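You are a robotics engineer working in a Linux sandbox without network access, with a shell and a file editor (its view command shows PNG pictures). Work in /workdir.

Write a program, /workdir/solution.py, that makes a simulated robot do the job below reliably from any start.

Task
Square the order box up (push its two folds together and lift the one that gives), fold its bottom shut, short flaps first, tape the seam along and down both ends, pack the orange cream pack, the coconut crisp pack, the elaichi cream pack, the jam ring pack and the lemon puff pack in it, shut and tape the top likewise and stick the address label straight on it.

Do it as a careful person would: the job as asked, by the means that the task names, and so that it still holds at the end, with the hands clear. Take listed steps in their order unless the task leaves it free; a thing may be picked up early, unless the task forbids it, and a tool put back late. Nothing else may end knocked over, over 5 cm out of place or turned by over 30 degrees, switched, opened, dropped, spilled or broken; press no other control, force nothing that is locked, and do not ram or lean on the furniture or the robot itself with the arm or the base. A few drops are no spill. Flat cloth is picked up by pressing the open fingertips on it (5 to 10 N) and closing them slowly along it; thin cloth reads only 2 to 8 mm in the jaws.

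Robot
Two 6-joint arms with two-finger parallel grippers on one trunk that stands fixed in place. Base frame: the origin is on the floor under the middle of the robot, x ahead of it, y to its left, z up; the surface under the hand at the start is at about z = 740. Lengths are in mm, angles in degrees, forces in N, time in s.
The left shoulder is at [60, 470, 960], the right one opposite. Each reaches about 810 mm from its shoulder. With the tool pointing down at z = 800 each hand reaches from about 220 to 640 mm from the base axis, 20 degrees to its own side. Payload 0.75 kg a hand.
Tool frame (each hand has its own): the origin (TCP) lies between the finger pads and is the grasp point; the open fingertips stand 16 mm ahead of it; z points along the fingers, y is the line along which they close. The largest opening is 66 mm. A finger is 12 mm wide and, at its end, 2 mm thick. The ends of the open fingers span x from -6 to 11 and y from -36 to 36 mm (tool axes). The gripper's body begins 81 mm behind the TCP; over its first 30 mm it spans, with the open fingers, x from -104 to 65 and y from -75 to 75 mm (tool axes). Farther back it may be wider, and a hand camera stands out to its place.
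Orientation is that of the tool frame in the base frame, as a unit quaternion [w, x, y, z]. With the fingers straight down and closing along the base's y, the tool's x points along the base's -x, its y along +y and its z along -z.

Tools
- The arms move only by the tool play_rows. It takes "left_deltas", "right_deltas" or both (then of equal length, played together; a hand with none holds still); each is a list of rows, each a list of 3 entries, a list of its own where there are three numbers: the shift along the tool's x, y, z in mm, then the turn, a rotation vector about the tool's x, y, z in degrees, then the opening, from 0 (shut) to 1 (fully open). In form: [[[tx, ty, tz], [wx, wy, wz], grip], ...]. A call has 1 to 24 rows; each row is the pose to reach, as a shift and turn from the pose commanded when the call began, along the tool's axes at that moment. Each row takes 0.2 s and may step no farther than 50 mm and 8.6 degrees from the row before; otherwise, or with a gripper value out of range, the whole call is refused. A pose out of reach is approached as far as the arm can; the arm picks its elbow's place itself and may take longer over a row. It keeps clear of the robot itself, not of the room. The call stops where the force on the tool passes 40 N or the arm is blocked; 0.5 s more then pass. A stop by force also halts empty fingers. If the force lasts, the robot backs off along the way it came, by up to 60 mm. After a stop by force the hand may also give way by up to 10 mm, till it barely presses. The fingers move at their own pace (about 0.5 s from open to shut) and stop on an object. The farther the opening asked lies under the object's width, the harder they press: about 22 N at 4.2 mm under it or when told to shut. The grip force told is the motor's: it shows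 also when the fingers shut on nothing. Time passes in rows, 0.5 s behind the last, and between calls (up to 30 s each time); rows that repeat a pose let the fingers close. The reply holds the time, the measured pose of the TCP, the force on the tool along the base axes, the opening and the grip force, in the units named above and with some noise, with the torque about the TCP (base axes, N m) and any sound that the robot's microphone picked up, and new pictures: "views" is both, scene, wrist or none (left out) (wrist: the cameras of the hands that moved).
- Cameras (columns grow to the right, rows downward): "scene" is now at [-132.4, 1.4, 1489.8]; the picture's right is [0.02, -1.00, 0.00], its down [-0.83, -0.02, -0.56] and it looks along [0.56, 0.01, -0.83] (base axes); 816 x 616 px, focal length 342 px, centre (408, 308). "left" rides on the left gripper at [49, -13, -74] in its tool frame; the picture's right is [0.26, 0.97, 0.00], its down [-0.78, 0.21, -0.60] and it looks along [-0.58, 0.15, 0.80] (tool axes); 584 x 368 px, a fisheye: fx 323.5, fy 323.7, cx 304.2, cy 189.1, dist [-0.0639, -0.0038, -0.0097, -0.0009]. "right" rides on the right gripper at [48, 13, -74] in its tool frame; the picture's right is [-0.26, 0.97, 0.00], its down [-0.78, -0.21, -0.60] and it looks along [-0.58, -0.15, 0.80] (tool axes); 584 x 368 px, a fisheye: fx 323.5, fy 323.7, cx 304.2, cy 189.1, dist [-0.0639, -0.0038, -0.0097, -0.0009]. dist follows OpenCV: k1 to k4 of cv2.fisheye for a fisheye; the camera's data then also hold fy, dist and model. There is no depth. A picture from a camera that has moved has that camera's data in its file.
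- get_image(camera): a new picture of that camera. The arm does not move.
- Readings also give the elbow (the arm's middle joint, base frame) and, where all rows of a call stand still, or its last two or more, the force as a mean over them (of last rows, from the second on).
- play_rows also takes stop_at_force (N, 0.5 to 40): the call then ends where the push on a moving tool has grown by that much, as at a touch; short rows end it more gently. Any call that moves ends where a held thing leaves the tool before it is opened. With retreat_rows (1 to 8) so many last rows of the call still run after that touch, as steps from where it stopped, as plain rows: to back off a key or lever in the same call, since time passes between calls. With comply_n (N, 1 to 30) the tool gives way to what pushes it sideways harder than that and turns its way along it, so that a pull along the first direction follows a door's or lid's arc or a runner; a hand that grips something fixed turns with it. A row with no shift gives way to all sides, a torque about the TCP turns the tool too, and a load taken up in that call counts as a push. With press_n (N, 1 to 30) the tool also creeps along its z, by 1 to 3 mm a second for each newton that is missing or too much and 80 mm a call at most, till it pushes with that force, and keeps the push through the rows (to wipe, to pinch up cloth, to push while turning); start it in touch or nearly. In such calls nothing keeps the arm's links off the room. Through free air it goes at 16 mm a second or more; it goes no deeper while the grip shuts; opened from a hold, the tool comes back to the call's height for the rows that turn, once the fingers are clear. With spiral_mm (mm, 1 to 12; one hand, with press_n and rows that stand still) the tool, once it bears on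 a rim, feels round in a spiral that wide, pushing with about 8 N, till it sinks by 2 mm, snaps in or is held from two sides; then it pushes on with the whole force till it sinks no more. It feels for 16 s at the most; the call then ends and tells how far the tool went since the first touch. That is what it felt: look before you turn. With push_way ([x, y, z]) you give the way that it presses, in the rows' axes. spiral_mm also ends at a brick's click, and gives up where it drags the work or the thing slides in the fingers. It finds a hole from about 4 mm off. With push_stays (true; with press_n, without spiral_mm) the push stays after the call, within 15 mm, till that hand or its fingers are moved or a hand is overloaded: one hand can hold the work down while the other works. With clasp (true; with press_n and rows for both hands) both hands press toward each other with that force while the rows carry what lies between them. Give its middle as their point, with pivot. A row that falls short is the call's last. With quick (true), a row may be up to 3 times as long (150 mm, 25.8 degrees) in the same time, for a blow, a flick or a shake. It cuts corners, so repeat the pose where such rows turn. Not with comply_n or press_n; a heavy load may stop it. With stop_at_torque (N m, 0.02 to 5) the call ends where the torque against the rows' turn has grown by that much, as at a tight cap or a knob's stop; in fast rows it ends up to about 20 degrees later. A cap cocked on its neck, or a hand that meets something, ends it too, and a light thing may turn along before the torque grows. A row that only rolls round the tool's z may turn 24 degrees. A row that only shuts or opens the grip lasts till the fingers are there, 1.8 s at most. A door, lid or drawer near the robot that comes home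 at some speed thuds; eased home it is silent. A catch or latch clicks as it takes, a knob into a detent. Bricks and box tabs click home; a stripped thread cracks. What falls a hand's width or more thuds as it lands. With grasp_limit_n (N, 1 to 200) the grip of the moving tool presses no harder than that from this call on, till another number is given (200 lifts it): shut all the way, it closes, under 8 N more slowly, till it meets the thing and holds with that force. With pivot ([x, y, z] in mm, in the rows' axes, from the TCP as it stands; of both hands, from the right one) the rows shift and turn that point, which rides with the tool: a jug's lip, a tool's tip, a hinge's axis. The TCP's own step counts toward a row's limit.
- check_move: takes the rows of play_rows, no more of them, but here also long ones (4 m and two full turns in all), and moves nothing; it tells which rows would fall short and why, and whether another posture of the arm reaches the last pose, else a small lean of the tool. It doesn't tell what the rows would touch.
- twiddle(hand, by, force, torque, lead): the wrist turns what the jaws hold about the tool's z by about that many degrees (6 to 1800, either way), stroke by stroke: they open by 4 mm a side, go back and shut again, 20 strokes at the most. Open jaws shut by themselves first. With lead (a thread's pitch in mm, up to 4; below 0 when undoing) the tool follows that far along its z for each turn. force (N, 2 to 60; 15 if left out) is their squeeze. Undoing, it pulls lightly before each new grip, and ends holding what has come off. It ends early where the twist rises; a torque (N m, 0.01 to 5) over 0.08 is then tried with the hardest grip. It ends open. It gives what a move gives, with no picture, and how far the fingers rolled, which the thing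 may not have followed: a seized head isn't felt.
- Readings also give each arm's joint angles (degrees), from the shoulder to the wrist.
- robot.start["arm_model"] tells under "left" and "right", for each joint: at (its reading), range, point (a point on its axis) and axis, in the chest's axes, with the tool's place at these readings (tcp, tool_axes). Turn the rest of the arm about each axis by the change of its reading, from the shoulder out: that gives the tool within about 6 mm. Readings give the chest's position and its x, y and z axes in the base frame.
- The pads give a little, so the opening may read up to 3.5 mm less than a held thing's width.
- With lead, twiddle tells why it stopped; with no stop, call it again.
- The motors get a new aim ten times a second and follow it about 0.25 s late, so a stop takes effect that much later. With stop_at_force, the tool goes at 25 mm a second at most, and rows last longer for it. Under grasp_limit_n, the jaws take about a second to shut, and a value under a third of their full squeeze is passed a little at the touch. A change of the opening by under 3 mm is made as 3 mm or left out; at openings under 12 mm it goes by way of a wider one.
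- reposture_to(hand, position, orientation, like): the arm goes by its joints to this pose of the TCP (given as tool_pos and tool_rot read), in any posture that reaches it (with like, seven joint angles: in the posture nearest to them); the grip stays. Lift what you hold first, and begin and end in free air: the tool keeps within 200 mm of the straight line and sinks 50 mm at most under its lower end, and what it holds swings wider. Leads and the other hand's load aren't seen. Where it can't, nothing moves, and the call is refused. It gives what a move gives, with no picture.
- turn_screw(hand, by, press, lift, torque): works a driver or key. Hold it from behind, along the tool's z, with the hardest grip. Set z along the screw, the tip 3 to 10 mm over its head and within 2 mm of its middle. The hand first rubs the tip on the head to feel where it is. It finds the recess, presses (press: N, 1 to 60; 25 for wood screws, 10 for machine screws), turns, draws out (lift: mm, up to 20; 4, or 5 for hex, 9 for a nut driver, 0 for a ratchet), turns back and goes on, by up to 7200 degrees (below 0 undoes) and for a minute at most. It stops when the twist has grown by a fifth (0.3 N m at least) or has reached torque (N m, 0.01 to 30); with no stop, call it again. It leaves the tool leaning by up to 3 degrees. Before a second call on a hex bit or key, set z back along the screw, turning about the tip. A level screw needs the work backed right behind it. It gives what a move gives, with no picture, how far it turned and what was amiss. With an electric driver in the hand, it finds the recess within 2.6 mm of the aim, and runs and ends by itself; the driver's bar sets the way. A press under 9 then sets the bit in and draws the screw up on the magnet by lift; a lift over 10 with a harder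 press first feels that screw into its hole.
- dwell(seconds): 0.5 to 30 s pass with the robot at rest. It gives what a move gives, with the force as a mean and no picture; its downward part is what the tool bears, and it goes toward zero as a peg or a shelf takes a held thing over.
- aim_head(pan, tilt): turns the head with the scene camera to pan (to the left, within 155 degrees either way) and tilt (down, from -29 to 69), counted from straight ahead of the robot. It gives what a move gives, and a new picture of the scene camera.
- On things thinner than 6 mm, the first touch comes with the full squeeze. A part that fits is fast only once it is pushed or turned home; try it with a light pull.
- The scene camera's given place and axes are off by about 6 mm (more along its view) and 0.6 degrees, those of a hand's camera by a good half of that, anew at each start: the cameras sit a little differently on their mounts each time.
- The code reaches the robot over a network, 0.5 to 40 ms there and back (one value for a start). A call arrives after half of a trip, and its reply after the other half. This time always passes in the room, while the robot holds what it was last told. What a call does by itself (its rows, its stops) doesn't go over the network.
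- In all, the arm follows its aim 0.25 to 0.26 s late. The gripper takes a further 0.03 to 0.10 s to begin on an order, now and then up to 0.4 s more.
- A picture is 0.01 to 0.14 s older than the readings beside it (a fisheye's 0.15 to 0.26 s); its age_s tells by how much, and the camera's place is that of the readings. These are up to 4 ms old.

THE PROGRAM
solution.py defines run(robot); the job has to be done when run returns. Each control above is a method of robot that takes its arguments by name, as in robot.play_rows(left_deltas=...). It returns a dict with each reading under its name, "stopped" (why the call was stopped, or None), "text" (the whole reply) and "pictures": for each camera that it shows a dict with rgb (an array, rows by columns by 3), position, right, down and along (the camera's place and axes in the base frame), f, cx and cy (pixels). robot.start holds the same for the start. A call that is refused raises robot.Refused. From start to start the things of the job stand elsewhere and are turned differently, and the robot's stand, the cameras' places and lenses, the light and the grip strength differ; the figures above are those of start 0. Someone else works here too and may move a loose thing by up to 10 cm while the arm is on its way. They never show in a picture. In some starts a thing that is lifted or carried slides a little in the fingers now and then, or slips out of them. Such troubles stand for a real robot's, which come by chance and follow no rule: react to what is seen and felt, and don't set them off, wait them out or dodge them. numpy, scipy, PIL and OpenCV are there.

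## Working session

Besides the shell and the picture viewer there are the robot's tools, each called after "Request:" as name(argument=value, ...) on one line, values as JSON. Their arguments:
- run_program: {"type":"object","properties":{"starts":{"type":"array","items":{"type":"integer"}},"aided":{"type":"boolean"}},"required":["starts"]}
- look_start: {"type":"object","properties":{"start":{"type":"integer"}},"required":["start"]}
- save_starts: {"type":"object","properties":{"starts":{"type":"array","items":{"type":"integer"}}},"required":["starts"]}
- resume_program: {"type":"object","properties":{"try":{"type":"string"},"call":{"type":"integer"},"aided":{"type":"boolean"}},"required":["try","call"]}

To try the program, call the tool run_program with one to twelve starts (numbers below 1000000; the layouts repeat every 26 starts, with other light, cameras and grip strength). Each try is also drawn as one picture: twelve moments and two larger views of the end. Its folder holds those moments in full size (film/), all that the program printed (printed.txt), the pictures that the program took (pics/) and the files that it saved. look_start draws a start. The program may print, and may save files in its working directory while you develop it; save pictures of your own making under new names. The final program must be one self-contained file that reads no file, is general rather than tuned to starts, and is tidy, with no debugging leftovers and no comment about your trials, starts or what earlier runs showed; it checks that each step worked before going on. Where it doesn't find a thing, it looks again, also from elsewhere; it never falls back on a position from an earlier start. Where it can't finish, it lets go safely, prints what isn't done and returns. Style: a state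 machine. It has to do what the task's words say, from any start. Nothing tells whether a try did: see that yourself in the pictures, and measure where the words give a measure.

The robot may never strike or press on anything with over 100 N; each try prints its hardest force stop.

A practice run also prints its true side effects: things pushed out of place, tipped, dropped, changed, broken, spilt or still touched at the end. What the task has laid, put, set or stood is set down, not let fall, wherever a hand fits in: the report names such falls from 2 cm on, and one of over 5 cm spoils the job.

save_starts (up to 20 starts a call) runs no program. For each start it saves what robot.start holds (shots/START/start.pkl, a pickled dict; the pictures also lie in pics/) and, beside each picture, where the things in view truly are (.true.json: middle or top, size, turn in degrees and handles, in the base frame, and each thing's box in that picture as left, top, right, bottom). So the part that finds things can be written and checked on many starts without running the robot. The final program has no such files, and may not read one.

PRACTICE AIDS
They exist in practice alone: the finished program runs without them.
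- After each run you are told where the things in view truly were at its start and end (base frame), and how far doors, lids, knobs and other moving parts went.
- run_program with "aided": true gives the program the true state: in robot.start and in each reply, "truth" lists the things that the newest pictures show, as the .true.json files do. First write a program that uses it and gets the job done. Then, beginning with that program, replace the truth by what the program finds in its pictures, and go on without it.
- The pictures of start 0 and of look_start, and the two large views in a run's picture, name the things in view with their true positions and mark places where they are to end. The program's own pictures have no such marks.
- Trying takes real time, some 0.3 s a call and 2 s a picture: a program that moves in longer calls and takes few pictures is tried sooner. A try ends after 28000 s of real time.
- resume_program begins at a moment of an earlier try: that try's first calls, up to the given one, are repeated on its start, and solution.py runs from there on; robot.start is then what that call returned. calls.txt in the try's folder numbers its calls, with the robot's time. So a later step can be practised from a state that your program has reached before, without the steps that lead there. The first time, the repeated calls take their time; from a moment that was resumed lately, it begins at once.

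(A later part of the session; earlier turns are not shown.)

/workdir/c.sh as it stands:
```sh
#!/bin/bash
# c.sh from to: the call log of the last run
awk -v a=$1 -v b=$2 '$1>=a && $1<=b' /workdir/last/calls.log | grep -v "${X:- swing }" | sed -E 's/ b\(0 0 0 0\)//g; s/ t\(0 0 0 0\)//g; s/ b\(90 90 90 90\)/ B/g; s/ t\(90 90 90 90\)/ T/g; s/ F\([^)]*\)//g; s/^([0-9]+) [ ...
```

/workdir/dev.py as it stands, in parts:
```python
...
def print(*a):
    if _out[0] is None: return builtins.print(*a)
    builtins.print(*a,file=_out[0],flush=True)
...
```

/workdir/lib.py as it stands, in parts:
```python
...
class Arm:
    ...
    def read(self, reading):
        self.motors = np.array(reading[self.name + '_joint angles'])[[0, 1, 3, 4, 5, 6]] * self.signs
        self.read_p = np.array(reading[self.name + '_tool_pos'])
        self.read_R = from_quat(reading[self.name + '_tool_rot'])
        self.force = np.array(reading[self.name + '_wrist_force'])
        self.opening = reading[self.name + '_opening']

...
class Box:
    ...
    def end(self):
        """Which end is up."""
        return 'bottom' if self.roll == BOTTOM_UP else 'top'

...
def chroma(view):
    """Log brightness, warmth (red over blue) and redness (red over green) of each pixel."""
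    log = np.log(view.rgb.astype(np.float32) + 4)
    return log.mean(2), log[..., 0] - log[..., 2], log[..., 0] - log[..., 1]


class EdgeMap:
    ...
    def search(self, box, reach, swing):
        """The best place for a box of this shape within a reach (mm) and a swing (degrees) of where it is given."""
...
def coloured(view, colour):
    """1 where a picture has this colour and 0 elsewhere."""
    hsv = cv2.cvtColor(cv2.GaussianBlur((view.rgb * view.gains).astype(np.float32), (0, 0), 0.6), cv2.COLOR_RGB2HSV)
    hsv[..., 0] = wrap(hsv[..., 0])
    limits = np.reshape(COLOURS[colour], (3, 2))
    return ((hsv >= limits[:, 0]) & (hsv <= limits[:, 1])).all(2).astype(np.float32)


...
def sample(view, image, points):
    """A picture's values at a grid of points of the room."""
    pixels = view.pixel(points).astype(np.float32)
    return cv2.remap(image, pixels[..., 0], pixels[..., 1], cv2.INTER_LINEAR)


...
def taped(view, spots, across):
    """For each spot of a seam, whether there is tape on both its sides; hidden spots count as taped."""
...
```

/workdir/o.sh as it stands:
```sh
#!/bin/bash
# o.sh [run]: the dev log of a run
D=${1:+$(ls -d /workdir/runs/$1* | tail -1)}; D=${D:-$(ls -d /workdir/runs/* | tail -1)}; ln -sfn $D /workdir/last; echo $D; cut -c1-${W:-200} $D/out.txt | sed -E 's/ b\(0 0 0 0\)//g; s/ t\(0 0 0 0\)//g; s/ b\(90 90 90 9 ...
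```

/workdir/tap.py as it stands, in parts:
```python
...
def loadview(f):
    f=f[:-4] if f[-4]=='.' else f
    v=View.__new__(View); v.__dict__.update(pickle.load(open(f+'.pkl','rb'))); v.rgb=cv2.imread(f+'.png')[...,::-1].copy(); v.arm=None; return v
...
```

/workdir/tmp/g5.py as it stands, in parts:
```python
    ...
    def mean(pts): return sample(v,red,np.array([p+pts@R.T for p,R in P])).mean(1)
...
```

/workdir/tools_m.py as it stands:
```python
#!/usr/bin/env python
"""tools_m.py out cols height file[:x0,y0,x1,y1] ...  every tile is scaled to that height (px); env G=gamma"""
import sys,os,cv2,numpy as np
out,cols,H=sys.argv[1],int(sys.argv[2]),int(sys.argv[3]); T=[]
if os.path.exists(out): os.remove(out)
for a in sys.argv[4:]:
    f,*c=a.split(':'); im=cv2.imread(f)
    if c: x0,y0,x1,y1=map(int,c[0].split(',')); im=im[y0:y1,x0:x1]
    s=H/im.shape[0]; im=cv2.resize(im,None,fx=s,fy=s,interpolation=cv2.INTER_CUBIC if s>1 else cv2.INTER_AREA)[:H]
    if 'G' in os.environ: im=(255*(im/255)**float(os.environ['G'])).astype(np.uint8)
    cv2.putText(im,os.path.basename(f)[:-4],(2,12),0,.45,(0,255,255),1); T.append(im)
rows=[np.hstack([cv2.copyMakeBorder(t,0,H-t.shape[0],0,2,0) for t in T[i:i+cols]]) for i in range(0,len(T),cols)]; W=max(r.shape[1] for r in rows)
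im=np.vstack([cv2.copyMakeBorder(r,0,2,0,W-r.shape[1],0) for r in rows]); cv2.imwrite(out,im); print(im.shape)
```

```bash
cd /workdir; cat > tmp/firstend.py <<'E'
import sys,glob,re
for d in sorted(sum((glob.glob(f'/workdir/runs/{p}*') for p in sys.argv[1:]),[])):
    try: C=open(d+'/calls.log').read().splitlines(); O=open(d+'/out.txt').read().splitlines()
    except Exception: continue
    for i,l in enumerate(C):
        if 'see_gun_in_hand' in l and 'look' in l:
            rows=C[i+1:i+14]; n=int(l.split()[0]); s=[]
            if 'roll_tape' not in ''.join(rows[:1]): continue
            for r in rows[1:8]:
                m=re.search(r'TR\((\S+) (\S+) (\S+)\)',r); f=re.search(r'push\((\S+) (\S+) (\S+)\)',r); h=re.search(r"'heard': '([^']*)'",r)
                if not m or not f: continue
                s.append(f"{m[1]},{m[3]}:{(int(f[1])**2+int(f[2])**2)**.5:.0f}"+(h[1].replace('rip','R').replace('snap','S').replace(', ','') if h else ''))
            z=re.search(r'R\(\S+ \S+ (\d+)\)',rows[0]); end='bot' if z and int(z[1])>1110 else 'top'
            res=next((o for o in O if o.startswith(('== ','  !! ')) and o.split()[1].isdigit() and int(o.split()[1])>n and 'check_tape try' not in o),'')
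            print(d.split('/')[-1][:11].ljust(11),end,' '.join(s[:5]).ljust(64),res[5:60] if '!!' in res else 'ok')
E
python tmp/firstend.py 092 093 094
```

```text
093_start0  bot -169,-45:1 -142,-43:3 -142,-56:5R -143,-36:5R -142,-6:4R         431 Tape is missing: down last end
093_start0  bot -48,35:1 -49,35:0 -49,35:2 -47,36:0                              534 Tape is missing: down last end
093_start0  bot -48,35:0 -48,35:0 -48,35:1 -48,35:1                              ok
093_start10 bot -169,-44:0 -143,-46:4 -142,-56:8 -144,-38:6R -142,-8:6R          ok
093_start11 bot -169,-43:1 -142,-41:3 -143,-54:7R -143,-34:5R -142,-3:5R         ok
093_start12 bot -169,-44:0 -140,-42:2 -142,-54:6R -143,-35:5R -141,-5:5R         390 Tape is missing: down last end
093_start12 bot -49,33:1 -49,33:0 -50,32:1 -48,34:1                              495 Tape is missing: down last end
093_start12 bot -50,34:0 -50,34:1 -50,34:2 -48,34:1                              ok
093_start2  bot -164,-45:1 -142,-48:3 -142,-58:6 -141,-37:4R -142,-8:5R          ok
093_start4  bot -168,-40:0 -142,-39:4 -140,-49:8R -142,-30:7R -139,7:6R          391 check_tape: the right arm was stopped on its way
093_start4  bot -46,40:0 -46,40:3 -44,40:5 -45,40:2                              ok
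093_start5  bot -166,-43:1 -143,-45:3 -142,-55:6R -143,-35:5R -143,-3:5R         514 tape_seam: the tape has not caught on the flaps
093_start5  bot -174,-42:1 -146,-44:3 -147,-59:6R -147,-39:5 -145,-8:4R          587 tape_seam: the tape has not caught on the flaps
093_start5  bot -174,-48:1 -146,-47:3R -146,-60:6 -147,-39:5R -145,-9:5R         769 Tape is missing: down last end
093_start7  bot -163,-46:1 -143,-48:4 -142,-58:8R -142,-41:7 -142,-7:7R          387 Tape is missing: down last end
093_start7  bot -44,31:0 -42,32:1 -43,31:0 -44,31:0                              ok
094_start0  bot -170,-43:1 -144,-44:3 -141,-56:6R -142,-37:4 -142,-7:4R          404 Tape is missing: along seam, down last end
094_start0  bot -52,35:1                                                         ok
094_start10 bot -167,-45:0 -144,-46:3 -141,-56:7 -142,-37:6R -140,-7:6R          ok
094_start11 bot -169,-44:1 -142,-42:3 -142,-55:7R -142,-34:6R -142,-4:6R         ok
094_start11 top -168,-41:1 -142,-39:3 -143,-53:6R -143,-34:5R -139,3:5R          ok
094_start12 bot -170,-42:0 -143,-43:2 -144,-54:7R -142,-34:6R -142,-6:5R         ok
094_start12 top -164,-41:1 -143,-47:3 -143,-59:6RSR -144,-39:6SR -143,-6:6R      ok
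094_start13 bot -165,-42:1 -143,-45:3 -142,-55:7R -143,-36:7R -141,-6:5R         ok
094_start14 bot -164,-45:0 -143,-45:3 -142,-56:8 -142,-37:7R -140,-6:7R          ok
094_start15 bot -166,-46:0 -143,-47:3 -142,-55:7R -142,-36:7R -142,-7:6R         404 Tape is missing: up first end
094_start15 bot -166,-46:1 -140,-47:4 -142,-58:7R -141,-38:6R -143,-7:5R         498 check_tape: stopped (right hand): the held thing le
094_start16 bot -164,-45:0 -141,-45:4 -143,-56:8 -142,-37:7R -140,-5:6R          ok
094_start16 top -171,-46:0 -141,-44:3 -142,-53:7R -142,-35:6R -139,2:6R          ok
094_start17 bot -169,-44:0 -142,-44:3 -141,-54:7R -142,-34:7R -141,-5:6R         ok
094_start2  bot -164,-44:0 -141,-46:3 -141,-57:6 -141,-38:5R -142,-7:5R          ok
094_start2  top -164,-44:1 -143,-45:4R -144,-59:5SR -143,-38:5 -144,-9:4         858 Tape is missing: up first end, onto seam
094_start2  top -162,-45:1 -143,-49:3 -145,-61:6R -144,-41:5 -142,-10:5          1014 Tape is missing: up first end, onto seam
094_start2  top -159,-43:1 -142,-49:2 -141,-62:5R -142,-41:4 -143,-10:4          1126 Tape is missing: up first end, onto seam
094_start2  top -163,-41:0 -144,-48:2 -143,-59:6RSR -144,-40:5SR -144,-9:5R      ok
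094_start5  bot -169,-42:0 -141,-44:3 -142,-57:7R -141,-37:5R -142,-7:5R         393 check_tape: stopped (right hand): the held thing le
094_start5  top -164,-46:2 -144,-48:4 -143,-60:7RSR -144,-41:5 -145,-12:5        849 Tape is missing: up first end
094_start5  top -170,-44:0 -143,-44:3 -142,-57:7RSR -144,-38:5SR -144,-8:5R      ok
```

```bash
cd /workdir; cat > tmp/onto.py <<'E'
import sys,glob,re
for d in sorted(sum((glob.glob(f'/workdir/runs/{p}*') for p in sys.argv[1:]),[])):
    try: C=open(d+'/calls.log').read().splitlines(); O=open(d+'/out.txt').read().splitlines()
    except Exception: continue
    for i,l in enumerate(C):
        if 'see_roller' in l and 'look' in l:
            m=re.search(r'TR\((\S+) (\S+) (\S+)\)',C[i-1])
            if not m or int(m[1])>-85: continue
            rows=C[i-1:i+9]; n=int(l.split()[0]); s=[]
            for r in rows:
                m=re.search(r'TR\((\S+) (\S+) (\S+)\)',r); f=re.search(r'push\((\S+) (\S+) (\S+)\)',r); h=re.search(r"'heard': '([^']*)'",r)
                if not m or not f: continue
                s.append(f"{m[1]},{m[2]}:{-int(f[3])}"+(h[1].replace('rip','R').replace('snap','S').replace(', ','') if h else ''))
            z=re.search(r'R\(\S+ \S+ (\d+)\)',rows[0]); end='bot' if z and int(z[1])>1110 else 'top'
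            res=next((o for o in O if o.startswith(('== ','  !! ')) and o.split()[1].isdigit() and int(o.split()[1])>n and 'check_tape try' not in o),'')
            mod=next((re.search(r'tw\S+ (\([^)]*\))',o)[1] for o in O if o.split()[:2]==[str(n),'see_roller']),'')
            print(d.split('/')[-1][:11].ljust(11),end,mod.ljust(14),' '.join(s[:7]).ljust(80),res[9:50] if '!!' in res else 'ok')
E
python tmp/onto.py 093 094
```

```text
093_start0  bot (-118 -14 31)  -133,-18:-2 -111,0:-1 -109,-2:2 -106,-1:10R -80,9:8R -53,10:10R -43,7:1          Tape is missing: down last end
093_start0  bot (-117 1 31)    -112,1:-2 -48,4:-1 -49,4:0 -49,4:0 -47,5:16                                      Tape is missing: down last end
093_start0  bot (-117 2 32)    -114,1:-1 -48,4:-2 -48,3:1 -48,3:-1 -48,3:16                                     ok
093_start10 bot (-119 -12 32)  -127,-17:-2 -107,-4:-1 -102,-6:2 -101,-6:11R -82,-1:10R -55,1:9R -43,-5:4        ok
093_start11 bot (-118 3 32)    -134,-5:-1 -114,-5:-1 -108,-8:1 -93,2:7R -66,7:8R -63,5:8R -32,6:9R              ok
093_start12 bot (-119 -1 31)   -137,-8:-2 -113,-3:-1 -106,-5:2 -89,6:7R -88,8:8 -56,9:8R -52,8:10               Tape is missing: down last end
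093_start12 bot (-117 1 32)    -115,0:0 -49,2:-3 -49,2:-1 -50,1:0 -48,2:15                                      Tape is missing: down last end
093_start12 bot (-118 -1 31)   -116,2:-2 -50,4:-2 -50,4:3 -50,4:1 -48,4:15                                      ok
093_start2  bot (-117 -2 31)   -128,-11:-1 -107,-7:-1 -102,-9:3R -95,-3:11 -70,9:9R -44,10:10R -31,8:1R         ok
093_start4  bot (-118 3 33)    -131,0:-1 -110,-3:0 -108,-5:0 -93,8:7R -91,9:7 -65,12:9 -40,12:11                check_tape: the right arm was stopped on 
093_start4  bot (-116 9 38)    -110,8:1 -82,-2:-1 -80,-1:0 -84,3:9R -77,8:11 -74,8:11 -66,9:11                  check_tape: the right arm was stopped on 
093_start4  bot (-118 1 32)    -112,5:-1 -46,5:-2 -46,5:11 -44,6:13 -45,6:15                                    ok
093_start5  bot (-125 -14 32)  -137,-16:-1 -139,-4:0 -136,-4:1 -145,3:3 -143,-6:-1 -137,-15:-2 -138,1:0         tape_seam: the tape has not caught on the
093_start5  bot (-120 -19 31)  -137,-15:-2 -138,1:0 -136,-1:1 -146,11:5 -143,2:-1                               tape_seam: the tape has not caught on the
093_start5  bot (-123 -19 30)  -140,-11:-2 -138,4:0 -138,3:0 -140,6:8 -142,6:-1 -140,-1:-1 -138,-3:-1           tape_seam: the tape has not caught on the
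093_start5  bot (-124 9 35)    -140,-1:-1 -138,-3:-1 -137,-3:3 -147,6:5 -142,-2:0                               tape_seam: the tape has not caught on the
093_start5  bot (-129 -19 30)  -138,-6:-2 -138,11:-1 -137,10:2 -138,10:11 -140,13:1 -132,6:1 -96,2:4            Tape is missing: down last end
093_start5  bot (-120 14 40)   -132,6:1 -96,2:4 -95,1:6R -80,4:14R -48,7:10R -48,9:12 -22,8:11R                 Tape is missing: down last end
093_start7  bot (-118 -10 32)  -128,-14:-1 -104,-3:-1 -99,-4:2 -94,-3:11R -78,0:9R -48,0:9R -35,-3:4R           Tape is missing: down last end
093_start7  bot (-118 6 32)    -112,2:-1 -44,-2:-1 -42,0:-1 -43,-1:0 -44,0:15                                   ok
094_start0  bot (-117 -13 31)  -133,-16:-2 -112,0:-2 -108,-5:2 -109,-2:11R -84,6:9R -56,5:10R -49,3:3           Tape is missing: along seam, down last en
094_start0  bot (-118 1 31)    -117,2:-2 -52,3:-1 -46,4:-4                                                      ok
094_start10 bot (-117 -12 32)  -126,-20:-2 -107,-5:-2 -102,-8:2R -101,-7:11 -81,-2:9R -53,-2:9R -45,-6:4        ok
094_start11 bot (-118 -2 32)   -132,-5:-2 -114,0:-1 -108,-3:1 -94,5:7R -64,7:8R -60,9:9R -29,10:10R             ok
094_start11 top (-115 10 33)   -129,5:-1 -112,-4:-1 -110,-3:2 -83,6:5R -77,6:8 -74,7:10 -51,8:9R                ok
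094_start12 bot (-118 2 31)    -134,-6:-2 -113,-5:-2 -108,-8:1R -91,6:7R -88,7:7 -57,11:7R -52,10:9             ok
094_start12 top (-115 11 33)   -133,5:-1 -114,-3:0 -109,-6:2R -81,8:7 -76,7:10 -53,9:11 -25,11:12               ok
094_start12 top (-118 11 37)   -102,7:0 -71,-1:-2 -71,-1:-2 -66,4:7R -60,7:9R -59,7:12 -35,7:13R                ok
094_start13 bot (-118 -7 29)   -131,-10:-3 -112,-5:-2 -104,-6:1 -103,-6:10R -83,1:8R -51,10:8R -44,6:1          ok
094_start14 bot (-117 -16 31)  -124,-18:-2 -104,1:-2 -98,-1:3 -98,-1:12R -81,3:10R -53,5:9R -41,-2:4R           ok
094_start15 bot (-116 -7 31)   -127,-13:-2 -108,-6:-1 -101,-7:2 -97,-5:10R -77,2:9R -49,6:9R -42,1:3            Tape is missing: up first end
094_start15 bot (-121 -11 32)  -124,-18:-1 -55,-5:-2 -56,-3:-3                                                  check_tape: stopped (right hand): the hel
094_start16 bot (-119 -1 32)   -131,-8:-1 -111,-5:-1 -105,-5:2 -94,3:9R -61,10:7R -56,8:9 -29,8:10R             ok
094_start16 top (-115 10 32)   -128,5:-2 -107,-4:-1 -107,-5:0 -84,5:5R -77,5:7 -75,5:10 -51,8:11                ok
094_start17 bot (-118 -16 31)  -129,-18:-1 -108,-1:-1 -106,-2:1R -103,-1:10 -85,6:10R -56,5:9R -48,1:2          ok
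094_start2  bot (-119 -7 30)   -129,-17:-2 -108,-5:0 -103,-8:3R -94,-1:11 -77,2:10R -46,1:9R -38,-2:4R          ok
094_start2  top (-118 -2 31)   -121,-6:-2 -100,0:-2 -95,-5:2SR -88,-1:12 -70,7:10R -43,6:10R -34,1:4R           Tape is missing: up first end, onto seam
094_start2  top (-114 -2 32)   -123,-9:0 -105,-4:-2 -95,-1:3SR -63,12:7R -60,11:8 -59,11:9 -34,12:11R            Tape is missing: up first end, onto seam
094_start2  top (-114 3 33)    -122,-6:-1 -103,-6:-1 -91,2:3SR -66,8:7 -60,9:9R -61,10:10 -36,10:11R             Tape is missing: up first end, onto seam
094_start2  top (-112 3 34)    -120,-7:0 -102,-10:0 -95,-3:3R -65,7:8R -60,9:10R -61,9:11 -37,10:9R             ok
094_start5  bot (-116 -4 31)   -133,-7:-2 -114,-2:-1 -110,-4:2R -90,7:8R -59,10:8 -54,9:10 -28,10:11            check_tape: stopped (right hand): the hel
094_start5  top (-117 10 32)   -133,4:-1 -111,-3:-1 -103,0:3SR -76,11:8 -73,11:11 -49,13:11 -22,14:12           Tape is missing: up first end
094_start5  top (-115 6 36)    -99,-2:-1 -74,-4:-2 -74,-7:-3 -59,8:9R -57,8:11 -57,8:13 -35,10:14R              Tape is missing: up first end
094_start5  top (-115 7 34)    -131,0:0 -63,-6:0 -59,-6:-8                                                      ok
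```

```bash
cd /workdir; ls runs/094_start15/p | awk -F_ '$1>390 && $1<520' | grep png | tr '\n' ' '; ./o.sh 094_start0 >/dev/null; W=200 ./c.sh 326 364 | sed -E 's/ o2[0-9]//' | cut -c1-170; ls last/p | awk -F_ '$1>380 && $1<410' | grep png | tr '\n' ' '
```

```text
395_scene.png 400_right.png 406_scene.png 411_scene.png 415_scene.png 421_right.png 431_scene.png 438_scene.png 440_scene.png 446_right.png 456_scene.png 464_scene.png 475_scene.png 484_scene.png 508_scene.png 513_right.png 519_scene.png 326 roll_tape:1830 R(359 -82 1135) lag(3 -10 -7) push(0 2 -6)  {'heard': 'rip'} TR(-42 10 12) box(389 -110 145)
327 roll_tape:1830 R(357 -80 1133) lag(4 -6 -4) push(-1 -1 -7)   TR(-40 7 11) box(389 -110 145)
328 roll_tape:1830 R(356 -78 1132) lag(5 -3 -1) push(-1 -1 -8)   TR(-40 9 12) box(389 -110 145)
329 roll_tape:1830 R(317 -51 1129) lag(4 -3 -2) push(-3 -1 -5)   TR(1 10 12) box(389 -110 145)
330 roll_tape:1830 R(314 -49 1127) lag(5 -3 -1) push(-1 -1 -9)   TR(1 12 12) box(389 -110 145)
331 roll_tape:1830 R(240 1 1108) lag(-1 -1 -6) push(-1 -1 -5)  {'heard': 'snap'} TR(63 16 12) box(389 -110 145)
332 roll_tape:1830 R(178 44 1086) lag(-3 -1 -9) push(-1 0 -4)   TR(116 17 11) box(389 -110 145)
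333 roll_tape:1830 R(180 46 1106) lag(-1 3 -4) push(-1 -2 2)   TR(128 12 15) box(389 -110 145)
334 roll_tape:1830 R(180 41 1126) lag(-7 2 -7) push(0 0 3)   TR(128 15 32) box(389 -110 145)
335 roll_tape:1830 R(337 -66 1153) lag(-5 3 -5) push(-2 -2 4)   TR(-8 15 27) box(389 -110 145)
336 roll_tape:1830 R(395 -106 1170) lag(-3 5 2) push(-1 -1 0)   TR(-55 11 35) box(389 -110 145)
338 see_roller:1774 look scene
339 roll_tape:1830 R(401 -111 1160) lag(-4 2 -5) push(-1 -1 3)   TR(-62 5 24) box(389 -110 145)
340 roll_tape:1830 R(402 -112 1148) lag(-3 0 -2) push(0 1 1)   TR(-63 6 12) box(389 -110 145)
341 roll_tape:1830 R(400 -112 1146) lag(-2 1 1) push(1 0 -11)  {'heard': 'rip'} TR(-64 7 11) box(389 -110 145)
342 roll_tape:1830 R(358 -84 1137) lag(1 -9 -7) push(1 3 -8)  {'heard': 'rip'} TR(-36 11 12) box(389 -110 145)
343 roll_tape:1830 R(355 -79 1135) lag(0 -3 -4) push(0 0 -9)   TR(-35 8 12) box(389 -110 145)
344 roll_tape:1830 R(353 -77 1134) lag(0 1 -1) push(-1 -2 -10)   TR(-34 7 11) box(389 -110 145)
345 roll_tape:1830 R(319 -51 1129) lag(6 -6 -3) push(-2 0 -8)  {'heard': 'rip'} TR(-1 8 11) box(389 -110 145)
346 roll_tape:1830 R(314 -48 1126) lag(3 -2 -2) push(-1 0 -10)   TR(0 7 11) box(389 -110 145)
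347 roll_tape:1830 R(312 -46 1124) lag(4 -1 -1) push(0 0 -12)   TR(-1 6 12) box(389 -110 145)
348 roll_tape:1830 R(241 1 1105) lag(-1 -3 -8) push(0 1 -7)  {'heard': 'rip'} TR(59 17 11) box(388 -110 145)
349 roll_tape:1830 R(178 44 1084) lag(-5 0 -13) push(0 0 -5)  {'heard': 'snap'} TR(114 15 11) box(388 -110 145)
350 roll_tape:1830 R(180 44 1109) lag(-1 2 -1) push(-2 -2 1)   TR(133 9 11) box(388 -110 145)
351 roll_tape:1830 R(182 40 1127) lag(-6 1 -6) push(0 0 2)   TR(133 13 28) box(388 -110 145)
352 roll_tape:1830 R(183 39 1122) lag(-6 -1 -9) push(1 1 3)   TR(130 15 23) box(388 -110 145)
353 roll_tape:1830 R(124 82 1095) lag(-2 3 -4) push(-1 -2 2)   TR(177 8 20) box(388 -110 145)
354 roll_tape:1830 R(120 85 1044) lag(-1 1 -5) push(-1 -2 2)   TR(170 9 -14) box(388 -110 145)
355 roll_tape:1830 R(143 79 1043) lag(9 -3 3) push(3 -6 1)  {'heard': 'rip'} TR(152 6 -23) box(389 -110 145)
356 roll_tape:1830 R(118 84 1042) lag(-4 -2 -7) push(1 2 2)   TR(184 16 -33) box(389 -110 145)
357 roll_tape:1830 R(119 85 1025) lag(-1 2 -4) push(-1 -2 2)   TR(183 13 -50) box(389 -110 145)
358 roll_tape:1830 R(146 78 1021) lag(11 -6 0) push(3 -5 2)  {'heard': 'rip'} TR(152 10 -49) box(389 -110 145)
359 roll_tape:1830 R(147 78 1004) lag(13 -6 2) push(3 -5 1)   TR(153 13 -66) box(389 -110 145)
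360 roll_tape:1830 R(120 83 1023) lag(-6 1 -9) push(0 0 3)   TR(206 23 -73) box(389 -110 145)
361 roll_tape:1830 R(120 82 1074) lag(-6 0 -8) push(1 1 3)   TR(209 23 -25) box(389 -110 145)
362 roll_tape:1830 R(116 86 1123) lag(-7 3 -7) push(0 0 2)  {'heard': 'snap'} TR(244 22 6) box(389 -110 145)
363 roll_tape:1830 R(124 81 1170) lag(-7 3 -7) push(0 -1 3)   TR(242 21 48) box(389 -110 145)
364 lift_off:409 L(374 0 1008) lag(2 2 0) push(0 0 0) o7   TR(243 21 49) box(389 -110 145)
395_scene.png 400_right.png 406_scene.png 
```

```bash
cd /workdir; cat > tmp/across.py <<'E'
import sys,glob,re,numpy as np
for d in sorted(sum((glob.glob(f'/workdir/runs/{p}*') for p in sys.argv[1:]),[])):
    try: C=open(d+'/calls.log').read().splitlines()
    except Exception: continue
    rec=None
    def flush():
        if rec and sum(map(len,rec['b']))>6: print(d.split('/')[-1][:11].ljust(11),rec['e'],' '.join((f"{np.mean([v[0] for v in b]):3.0f}/{np.mean([v[1] for v in b]):2.0f}N" if b else '    -  ') for b in rec['b']))
    for l in C:
        if 'see_gun_in_hand' in l: flush(); rec=dict(e=None,b=[[] for _ in range(7)])
        m=re.search(r'TR\((\S+) (\S+) (\S+)\)',l); f=re.search(r'push\((\S+) (\S+) (\S+)\)',l); z=re.search(r'R\(\S+ \S+ (\d+)\)',l)
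        if rec is None or not (m and f and z) or 'roll_tape' not in l: continue
        a,c,h=map(int,m.groups()); F=np.array(list(map(int,f.groups())))
        rec['e']=rec['e'] or ('bot' if int(z[1])>1110 else 'top')
        if h<0 and np.hypot(*F[:2])>4.4: rec['b'][0 if a<0 else 6].append((c,np.hypot(*F[:2])))
        elif h<15 and F[2]<-3: rec['b'][1+int(np.searchsorted([-80,-20,30,90],a))].append((c,-F[2]))
    flush()
E
python tmp/across.py 093 094
```

```text
093_start0  bot  -5/ 5N   4/ 9N   6/ 8N   5/ 7N   8/ 7N   8/ 6N  14/ 9N
093_start10 bot  -5/ 7N  -4/10N  -1/ 7N   1/ 7N  -0/ 7N   2/ 8N   0/10N
093_start11 bot  -4/ 6N   2/ 7N   1/ 8N  -8/ 6N  -8/ 7N -10/ 6N -10/ 7N
093_start12 bot  -6/ 6N   7/ 8N   0/ 8N  -7/ 7N  -8/ 7N -10/ 7N     -  
093_start2  bot  -5/ 5N  -3/11N   7/ 8N   5/ 7N   5/ 8N   5/ 6N  -3/ 6N
093_start4  bot  -2/ 7N   7/ 8N   8/10N   3/ 8N  -2/ 8N  -6/ 7N     -  
093_start7  bot  -3/ 7N  -3/11N  -1/ 7N   0/ 7N  -1/ 8N  -5/ 8N     -  
094_start0  bot  -4/ 5N   2/10N   7/ 8N   9/ 9N  16/ 6N  16/ 4N  10/ 6N
094_start0  bot     -       -     4/ 6N   4/ 6N   6/ 5N   6/ 5N  -1/ 6N
094_start10 bot  -5/ 6N  -4/10N  -2/ 6N   1/ 8N   0/ 8N   0/ 7N   5/ 9N
094_start11 bot  -2/ 6N   5/ 7N   5/ 8N  -4/ 6N  -6/ 7N  -9/ 6N -12/ 7N
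094_start11 top   5/ 6N   6/ 5N   7/ 9N  -2/ 8N   0/ 8N   3/ 5N  -5/ 5N
094_start12 bot  -4/ 6N   6/ 7N   7/ 8N  -5/ 6N  -6/ 8N  -7/ 6N  -9/ 6N
094_start12 top   5/ 6N   8/ 7N   6/10N   1/ 9N  -2/ 6N  -2/ 6N  -5/ 6N
094_start13 bot  -3/ 6N  -2/ 9N   5/ 6N   2/ 6N   4/ 8N   4/ 6N  -1/ 7N
094_start14 bot  -3/ 7N   1/11N   1/ 6N   0/ 7N   0/ 8N  -0/ 8N   4/ 9N
094_start15 bot  -4/ 7N  -5/10N   2/ 8N  -1/ 7N  -2/ 8N  -1/ 7N   8/ 8N
094_start16 bot  -4/ 7N   3/ 9N   6/ 8N  -2/ 5N  -1/ 8N   0/ 7N  -7/ 6N
094_start16 top   4/ 7N   5/ 5N   5/ 9N  -5/ 6N  -5/ 8N  -4/ 6N  -7/ 6N
094_start17 bot  -3/ 7N   2/10N   1/ 8N  -2/ 7N  -2/ 7N  -2/ 8N   0/ 9N
094_start2  bot  -6/ 5N  -1/11N   2/ 7N   6/ 7N   8/ 8N   8/ 5N  15/ 9N
094_start2  top   8/ 5N  -1/12N   4/ 8N   4/ 6N   4/ 8N   4/ 7N   0/ 6N
094_start2  top   5/ 6N     -    12/ 9N  12/11N     -       -       -  
094_start2  top   4/ 5N     -     9/ 9N  11/10N     -       -       -  
094_start2  top   3/ 5N     -     9/10N  10/10N     -       -       -  
094_start5  bot  -4/ 6N   7/ 8N   6/ 9N  -5/ 7N  -5/ 6N  -6/ 6N  -6/ 5N
094_start5  top   6/ 6N     -    10/11N   5/ 8N   3/ 8N   5/ 6N  -1/ 6N
```

```bash
cd /workdir; ./tools_m.py tmp/m.png 3 330 runs/094_start15/p/400_right.png runs/094_start15/p/513_right.png runs/094_start2/p/854_right.png runs/094_start2/p/1234_right.png $(ls runs/094_start5/p/84[0-9]_right.png) $(ls runs/094_start5/p/97[0-9]_right.png)
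```

```text
(664, 1578, 3)
```

View /workdir/tmp/m.png

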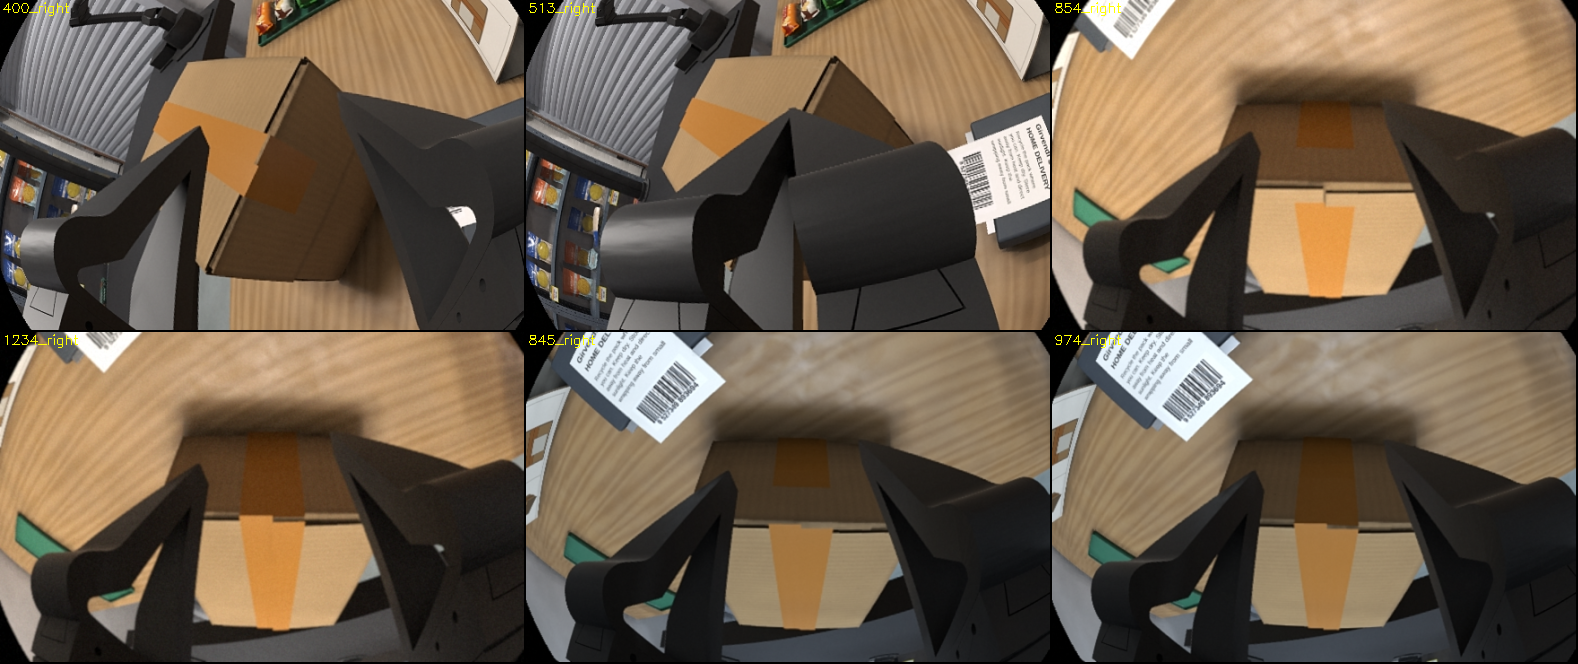

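```bash
cd /workdir; cat > tmp/endcheck.py <<'E'
import sys,glob,re; sys.path.insert(0,'/workdir')
from tap import *
for d in sorted(sum((glob.glob(f'/workdir/runs/{p}*') for p in sys.argv[1:]),[])):
    for l in open(d+'/calls.log'):
        if 'check_tape' in l and 'peek' in l and 'look' in l:
            n=int(l.split()[0]); v=loadview(f'{d}/p/{n:03d}_right'); box=v.box; along,across=box.level_axes
            spots=box.lid+np.outer(range(12,42,3),-Z)-134*along
            bright,warm,red=chroma(v); grid=spots[:,None]+np.outer((-48,-42,42,48,-9,-6,6,9),across)
            b,w,r,h=(sample(v,im,grid) for im in (bright,warm,red,coloured(v,'robot'))); card=h[:,:4]<.1
            ok=taped(v,spots,across)
            f=lambda a:np.percentile((a-np.median(a[:,:4][card]))[:,4:],(10,50)).round(2).tolist() if card.any() else None
            print(d.split('/')[-1],n,box.end[:3],'ok',ok.sum(),'card',card.sum(),'hid',(h[:,4:]>.1).sum(),'warm',[round(x,2) for x in f(w) or []],'bright',[round(x,2) for x in f(b) or []],'level',round(float(np.exp(b[:,:4].mean()))))
E
python tmp/endcheck.py 093 094
```

```text
093_start0 427 bot ok 10 card 40 hid 0 warm [0.54, 0.62] bright [-0.26, -0.17] level 57
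093_start0 530 bot ok 10 card 40 hid 0 warm [0.54, 0.62] bright [-0.24, -0.18] level 60
093_start0 633 bot ok 10 card 40 hid 0 warm [0.54, 0.61] bright [-0.24, -0.17] level 57
093_start10 386 bot ok 10 card 40 hid 0 warm [0.49, 0.55] bright [-0.17, -0.13] level 54
093_start11 390 bot ok 10 card 40 hid 0 warm [0.37, 0.47] bright [-0.17, -0.11] level 58
093_start12 386 bot ok 10 card 40 hid 0 warm [0.49, 0.55] bright [-0.19, -0.15] level 63
093_start12 491 bot ok 10 card 40 hid 0 warm [0.5, 0.56] bright [-0.18, -0.14] level 57
093_start12 593 bot ok 10 card 40 hid 0 warm [0.5, 0.56] bright [-0.19, -0.15] level 55
093_start2 430 bot ok 10 card 40 hid 0 warm [0.57, 0.63] bright [-0.24, -0.18] level 67
093_start4 406 bot ok 10 card 7 hid 40 warm [-0.64, -0.62] bright [-0.06, -0.03] level 73
093_start4 665 bot ok 10 card 40 hid 0 warm [0.62, 0.66] bright [-0.22, -0.21] level 62
093_start5 765 bot ok 10 card 40 hid 0 warm [0.63, 0.66] bright [-0.22, -0.2] level 54
093_start7 383 bot ok 10 card 40 hid 0 warm [0.65, 0.69] bright [-0.24, -0.22] level 53
093_start7 491 bot ok 10 card 40 hid 0 warm [0.65, 0.7] bright [-0.25, -0.23] level 51
094_start0 400 bot ok 10 card 40 hid 0 warm [0.51, 0.6] bright [-0.23, -0.16] level 55
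094_start0 515 bot ok 10 card 40 hid 0 warm [0.51, 0.61] bright [-0.24, -0.18] level 61
094_start10 390 bot ok 10 card 40 hid 0 warm [0.55, 0.6] bright [-0.2, -0.16] level 55
094_start11 389 bot ok 10 card 40 hid 0 warm [0.41, 0.55] bright [-0.21, -0.14] level 60
094_start11 780 top ok 10 card 40 hid 0 warm [0.51, 0.6] bright [-0.2, -0.14] level 49
094_start12 388 bot ok 10 card 40 hid 0 warm [0.46, 0.53] bright [-0.19, -0.15] level 62
094_start12 794 top ok 10 card 40 hid 0 warm [0.54, 0.59] bright [-0.16, -0.13] level 50
094_start13 406 bot ok 10 card 40 hid 0 warm [0.6, 0.7] bright [-0.26, -0.19] level 57
094_start14 388 bot ok 10 card 40 hid 0 warm [0.62, 0.64] bright [-0.24, -0.22] level 59
094_start15 400 bot ok 8 card 40 hid 0 warm [0.25, 0.38] bright [-0.17, -0.1] level 55
094_start15 513 bot ok 10 card 10 hid 39 warm [-0.65, -0.63] bright [-0.21, -0.0] level 59
094_start16 390 bot ok 10 card 40 hid 0 warm [0.69, 0.75] bright [-0.26, -0.22] level 47
094_start16 837 top ok 10 card 40 hid 0 warm [0.71, 0.74] bright [-0.25, -0.22] level 53
094_start17 531 bot ok 10 card 40 hid 0 warm [0.52, 0.59] bright [-0.2, -0.16] level 57
094_start2 464 bot ok 10 card 40 hid 0 warm [0.54, 0.63] bright [-0.26, -0.21] level 64
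094_start2 854 top ok 0 card 40 hid 0 warm [-0.03, -0.0] bright [-0.02, 0.02] level 69
094_start2 1010 top ok 0 card 40 hid 0 warm [-0.03, -0.01] bright [-0.01, 0.02] level 65
094_start2 1122 top ok 0 card 40 hid 0 warm [-0.03, 0.0] bright [-0.04, 0.02] level 60
094_start2 1234 top ok 10 card 40 hid 0 warm [0.61, 0.68] bright [-0.19, -0.17] level 63
094_start5 407 bot ok 10 card 20 hid 39 warm [-0.67, -0.65] bright [-0.28, -0.13] level 49
094_start5 845 top ok 0 card 40 hid 0 warm [-0.01, 0.01] bright [-0.0, 0.02] level 55
094_start5 974 top ok 10 card 40 hid 0 warm [0.66, 0.68] bright [-0.2, -0.19] level 56
```

```bash
cd /workdir; for s in 2 5 11 12 16; do grep find_label runs/094_start$s/out.txt | head -5 | cut -c1-120; echo; done; ls runs/094_start11/p | awk -F_ '$1>800 && $1<830' | grep png | tr '\n' ' '
```

```text
    57 find_label (684 -170 815) 0.5 T(700 -188 815) yaw-91.0 tilt0
    59 find_label (696 -188 815) -0.5 T(700 -188 815) yaw-91.0 tilt0
    1260 find_label (696 -188 815) -0.5 T(700 -188 815) yaw-91.0 tilt0
    1272 find_label (842 -11 815) 28.0 T(621 -189 951) yaw-90.0 tilt36
    1285 find_label (842 -11 815) 28.0 T(248 -524 1035) yaw-1.0 tilt90

    57 find_label (634 -181 815) 0.0 T(637 -190 815) yaw-90.0 tilt0
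    59 find_label (640 -188 815) 0.5 T(637 -190 815) yaw-90.0 tilt0
    1000 find_label (640 -188 815) 0.5 T(637 -190 815) yaw-90.0 tilt0
    1012 find_label (807 -14 815) -11.0 T(562 -193 948) yaw-90.0 tilt37
    1025 find_label (807 -14 815) -11.0 T(244 -529 1037) yaw0.0 tilt90

    57 find_label (660 -189 815) 0.2 T(637 -190 815) yaw-90.0 tilt0
    59 find_label (638 -186 815) 0.2 T(637 -190 815) yaw-90.0 tilt0
    806 find_label (638 -186 815) 0.2 T(637 -190 815) yaw-90.0 tilt0
    818 find_label (807 -8 815) -10.0 T(559 -190 950) yaw-90.0 tilt37
    831 find_label (807 -8 815) -10.0 T(253 -529 1041) yaw0.0 tilt90

    57 find_label (696 -196 815) 0.0 T(687 -190 815) yaw-90.0 tilt0
    59 find_label (682 -192 815) -0.5 T(687 -190 815) yaw-90.0 tilt0
    820 find_label (682 -192 815) -0.5 T(687 -190 815) yaw-90.0 tilt0
    832 find_label (839 -16 815) 22.8 T(610 -191 948) yaw-91.0 tilt37
    845 find_label (839 -16 815) 22.8 T(248 -527 1035) yaw0.0 tilt90

    57 find_label (692 -130 815) 0.2 T(687 -140 815) yaw-90.0 tilt0
    59 find_label (684 -140 815) -0.5 T(687 -140 815) yaw-90.0 tilt0
    863 find_label (684 -140 815) 0.0 T(687 -140 815) yaw-90.0 tilt0
    875 find_label None T(608 -140 949) yaw-90.0 tilt36
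    901 find_label (454 11 850) 89.6 T(454 10 851) yaw0.0 tilt0

806_scene.png 818_scene.png 827_scene.png 
```

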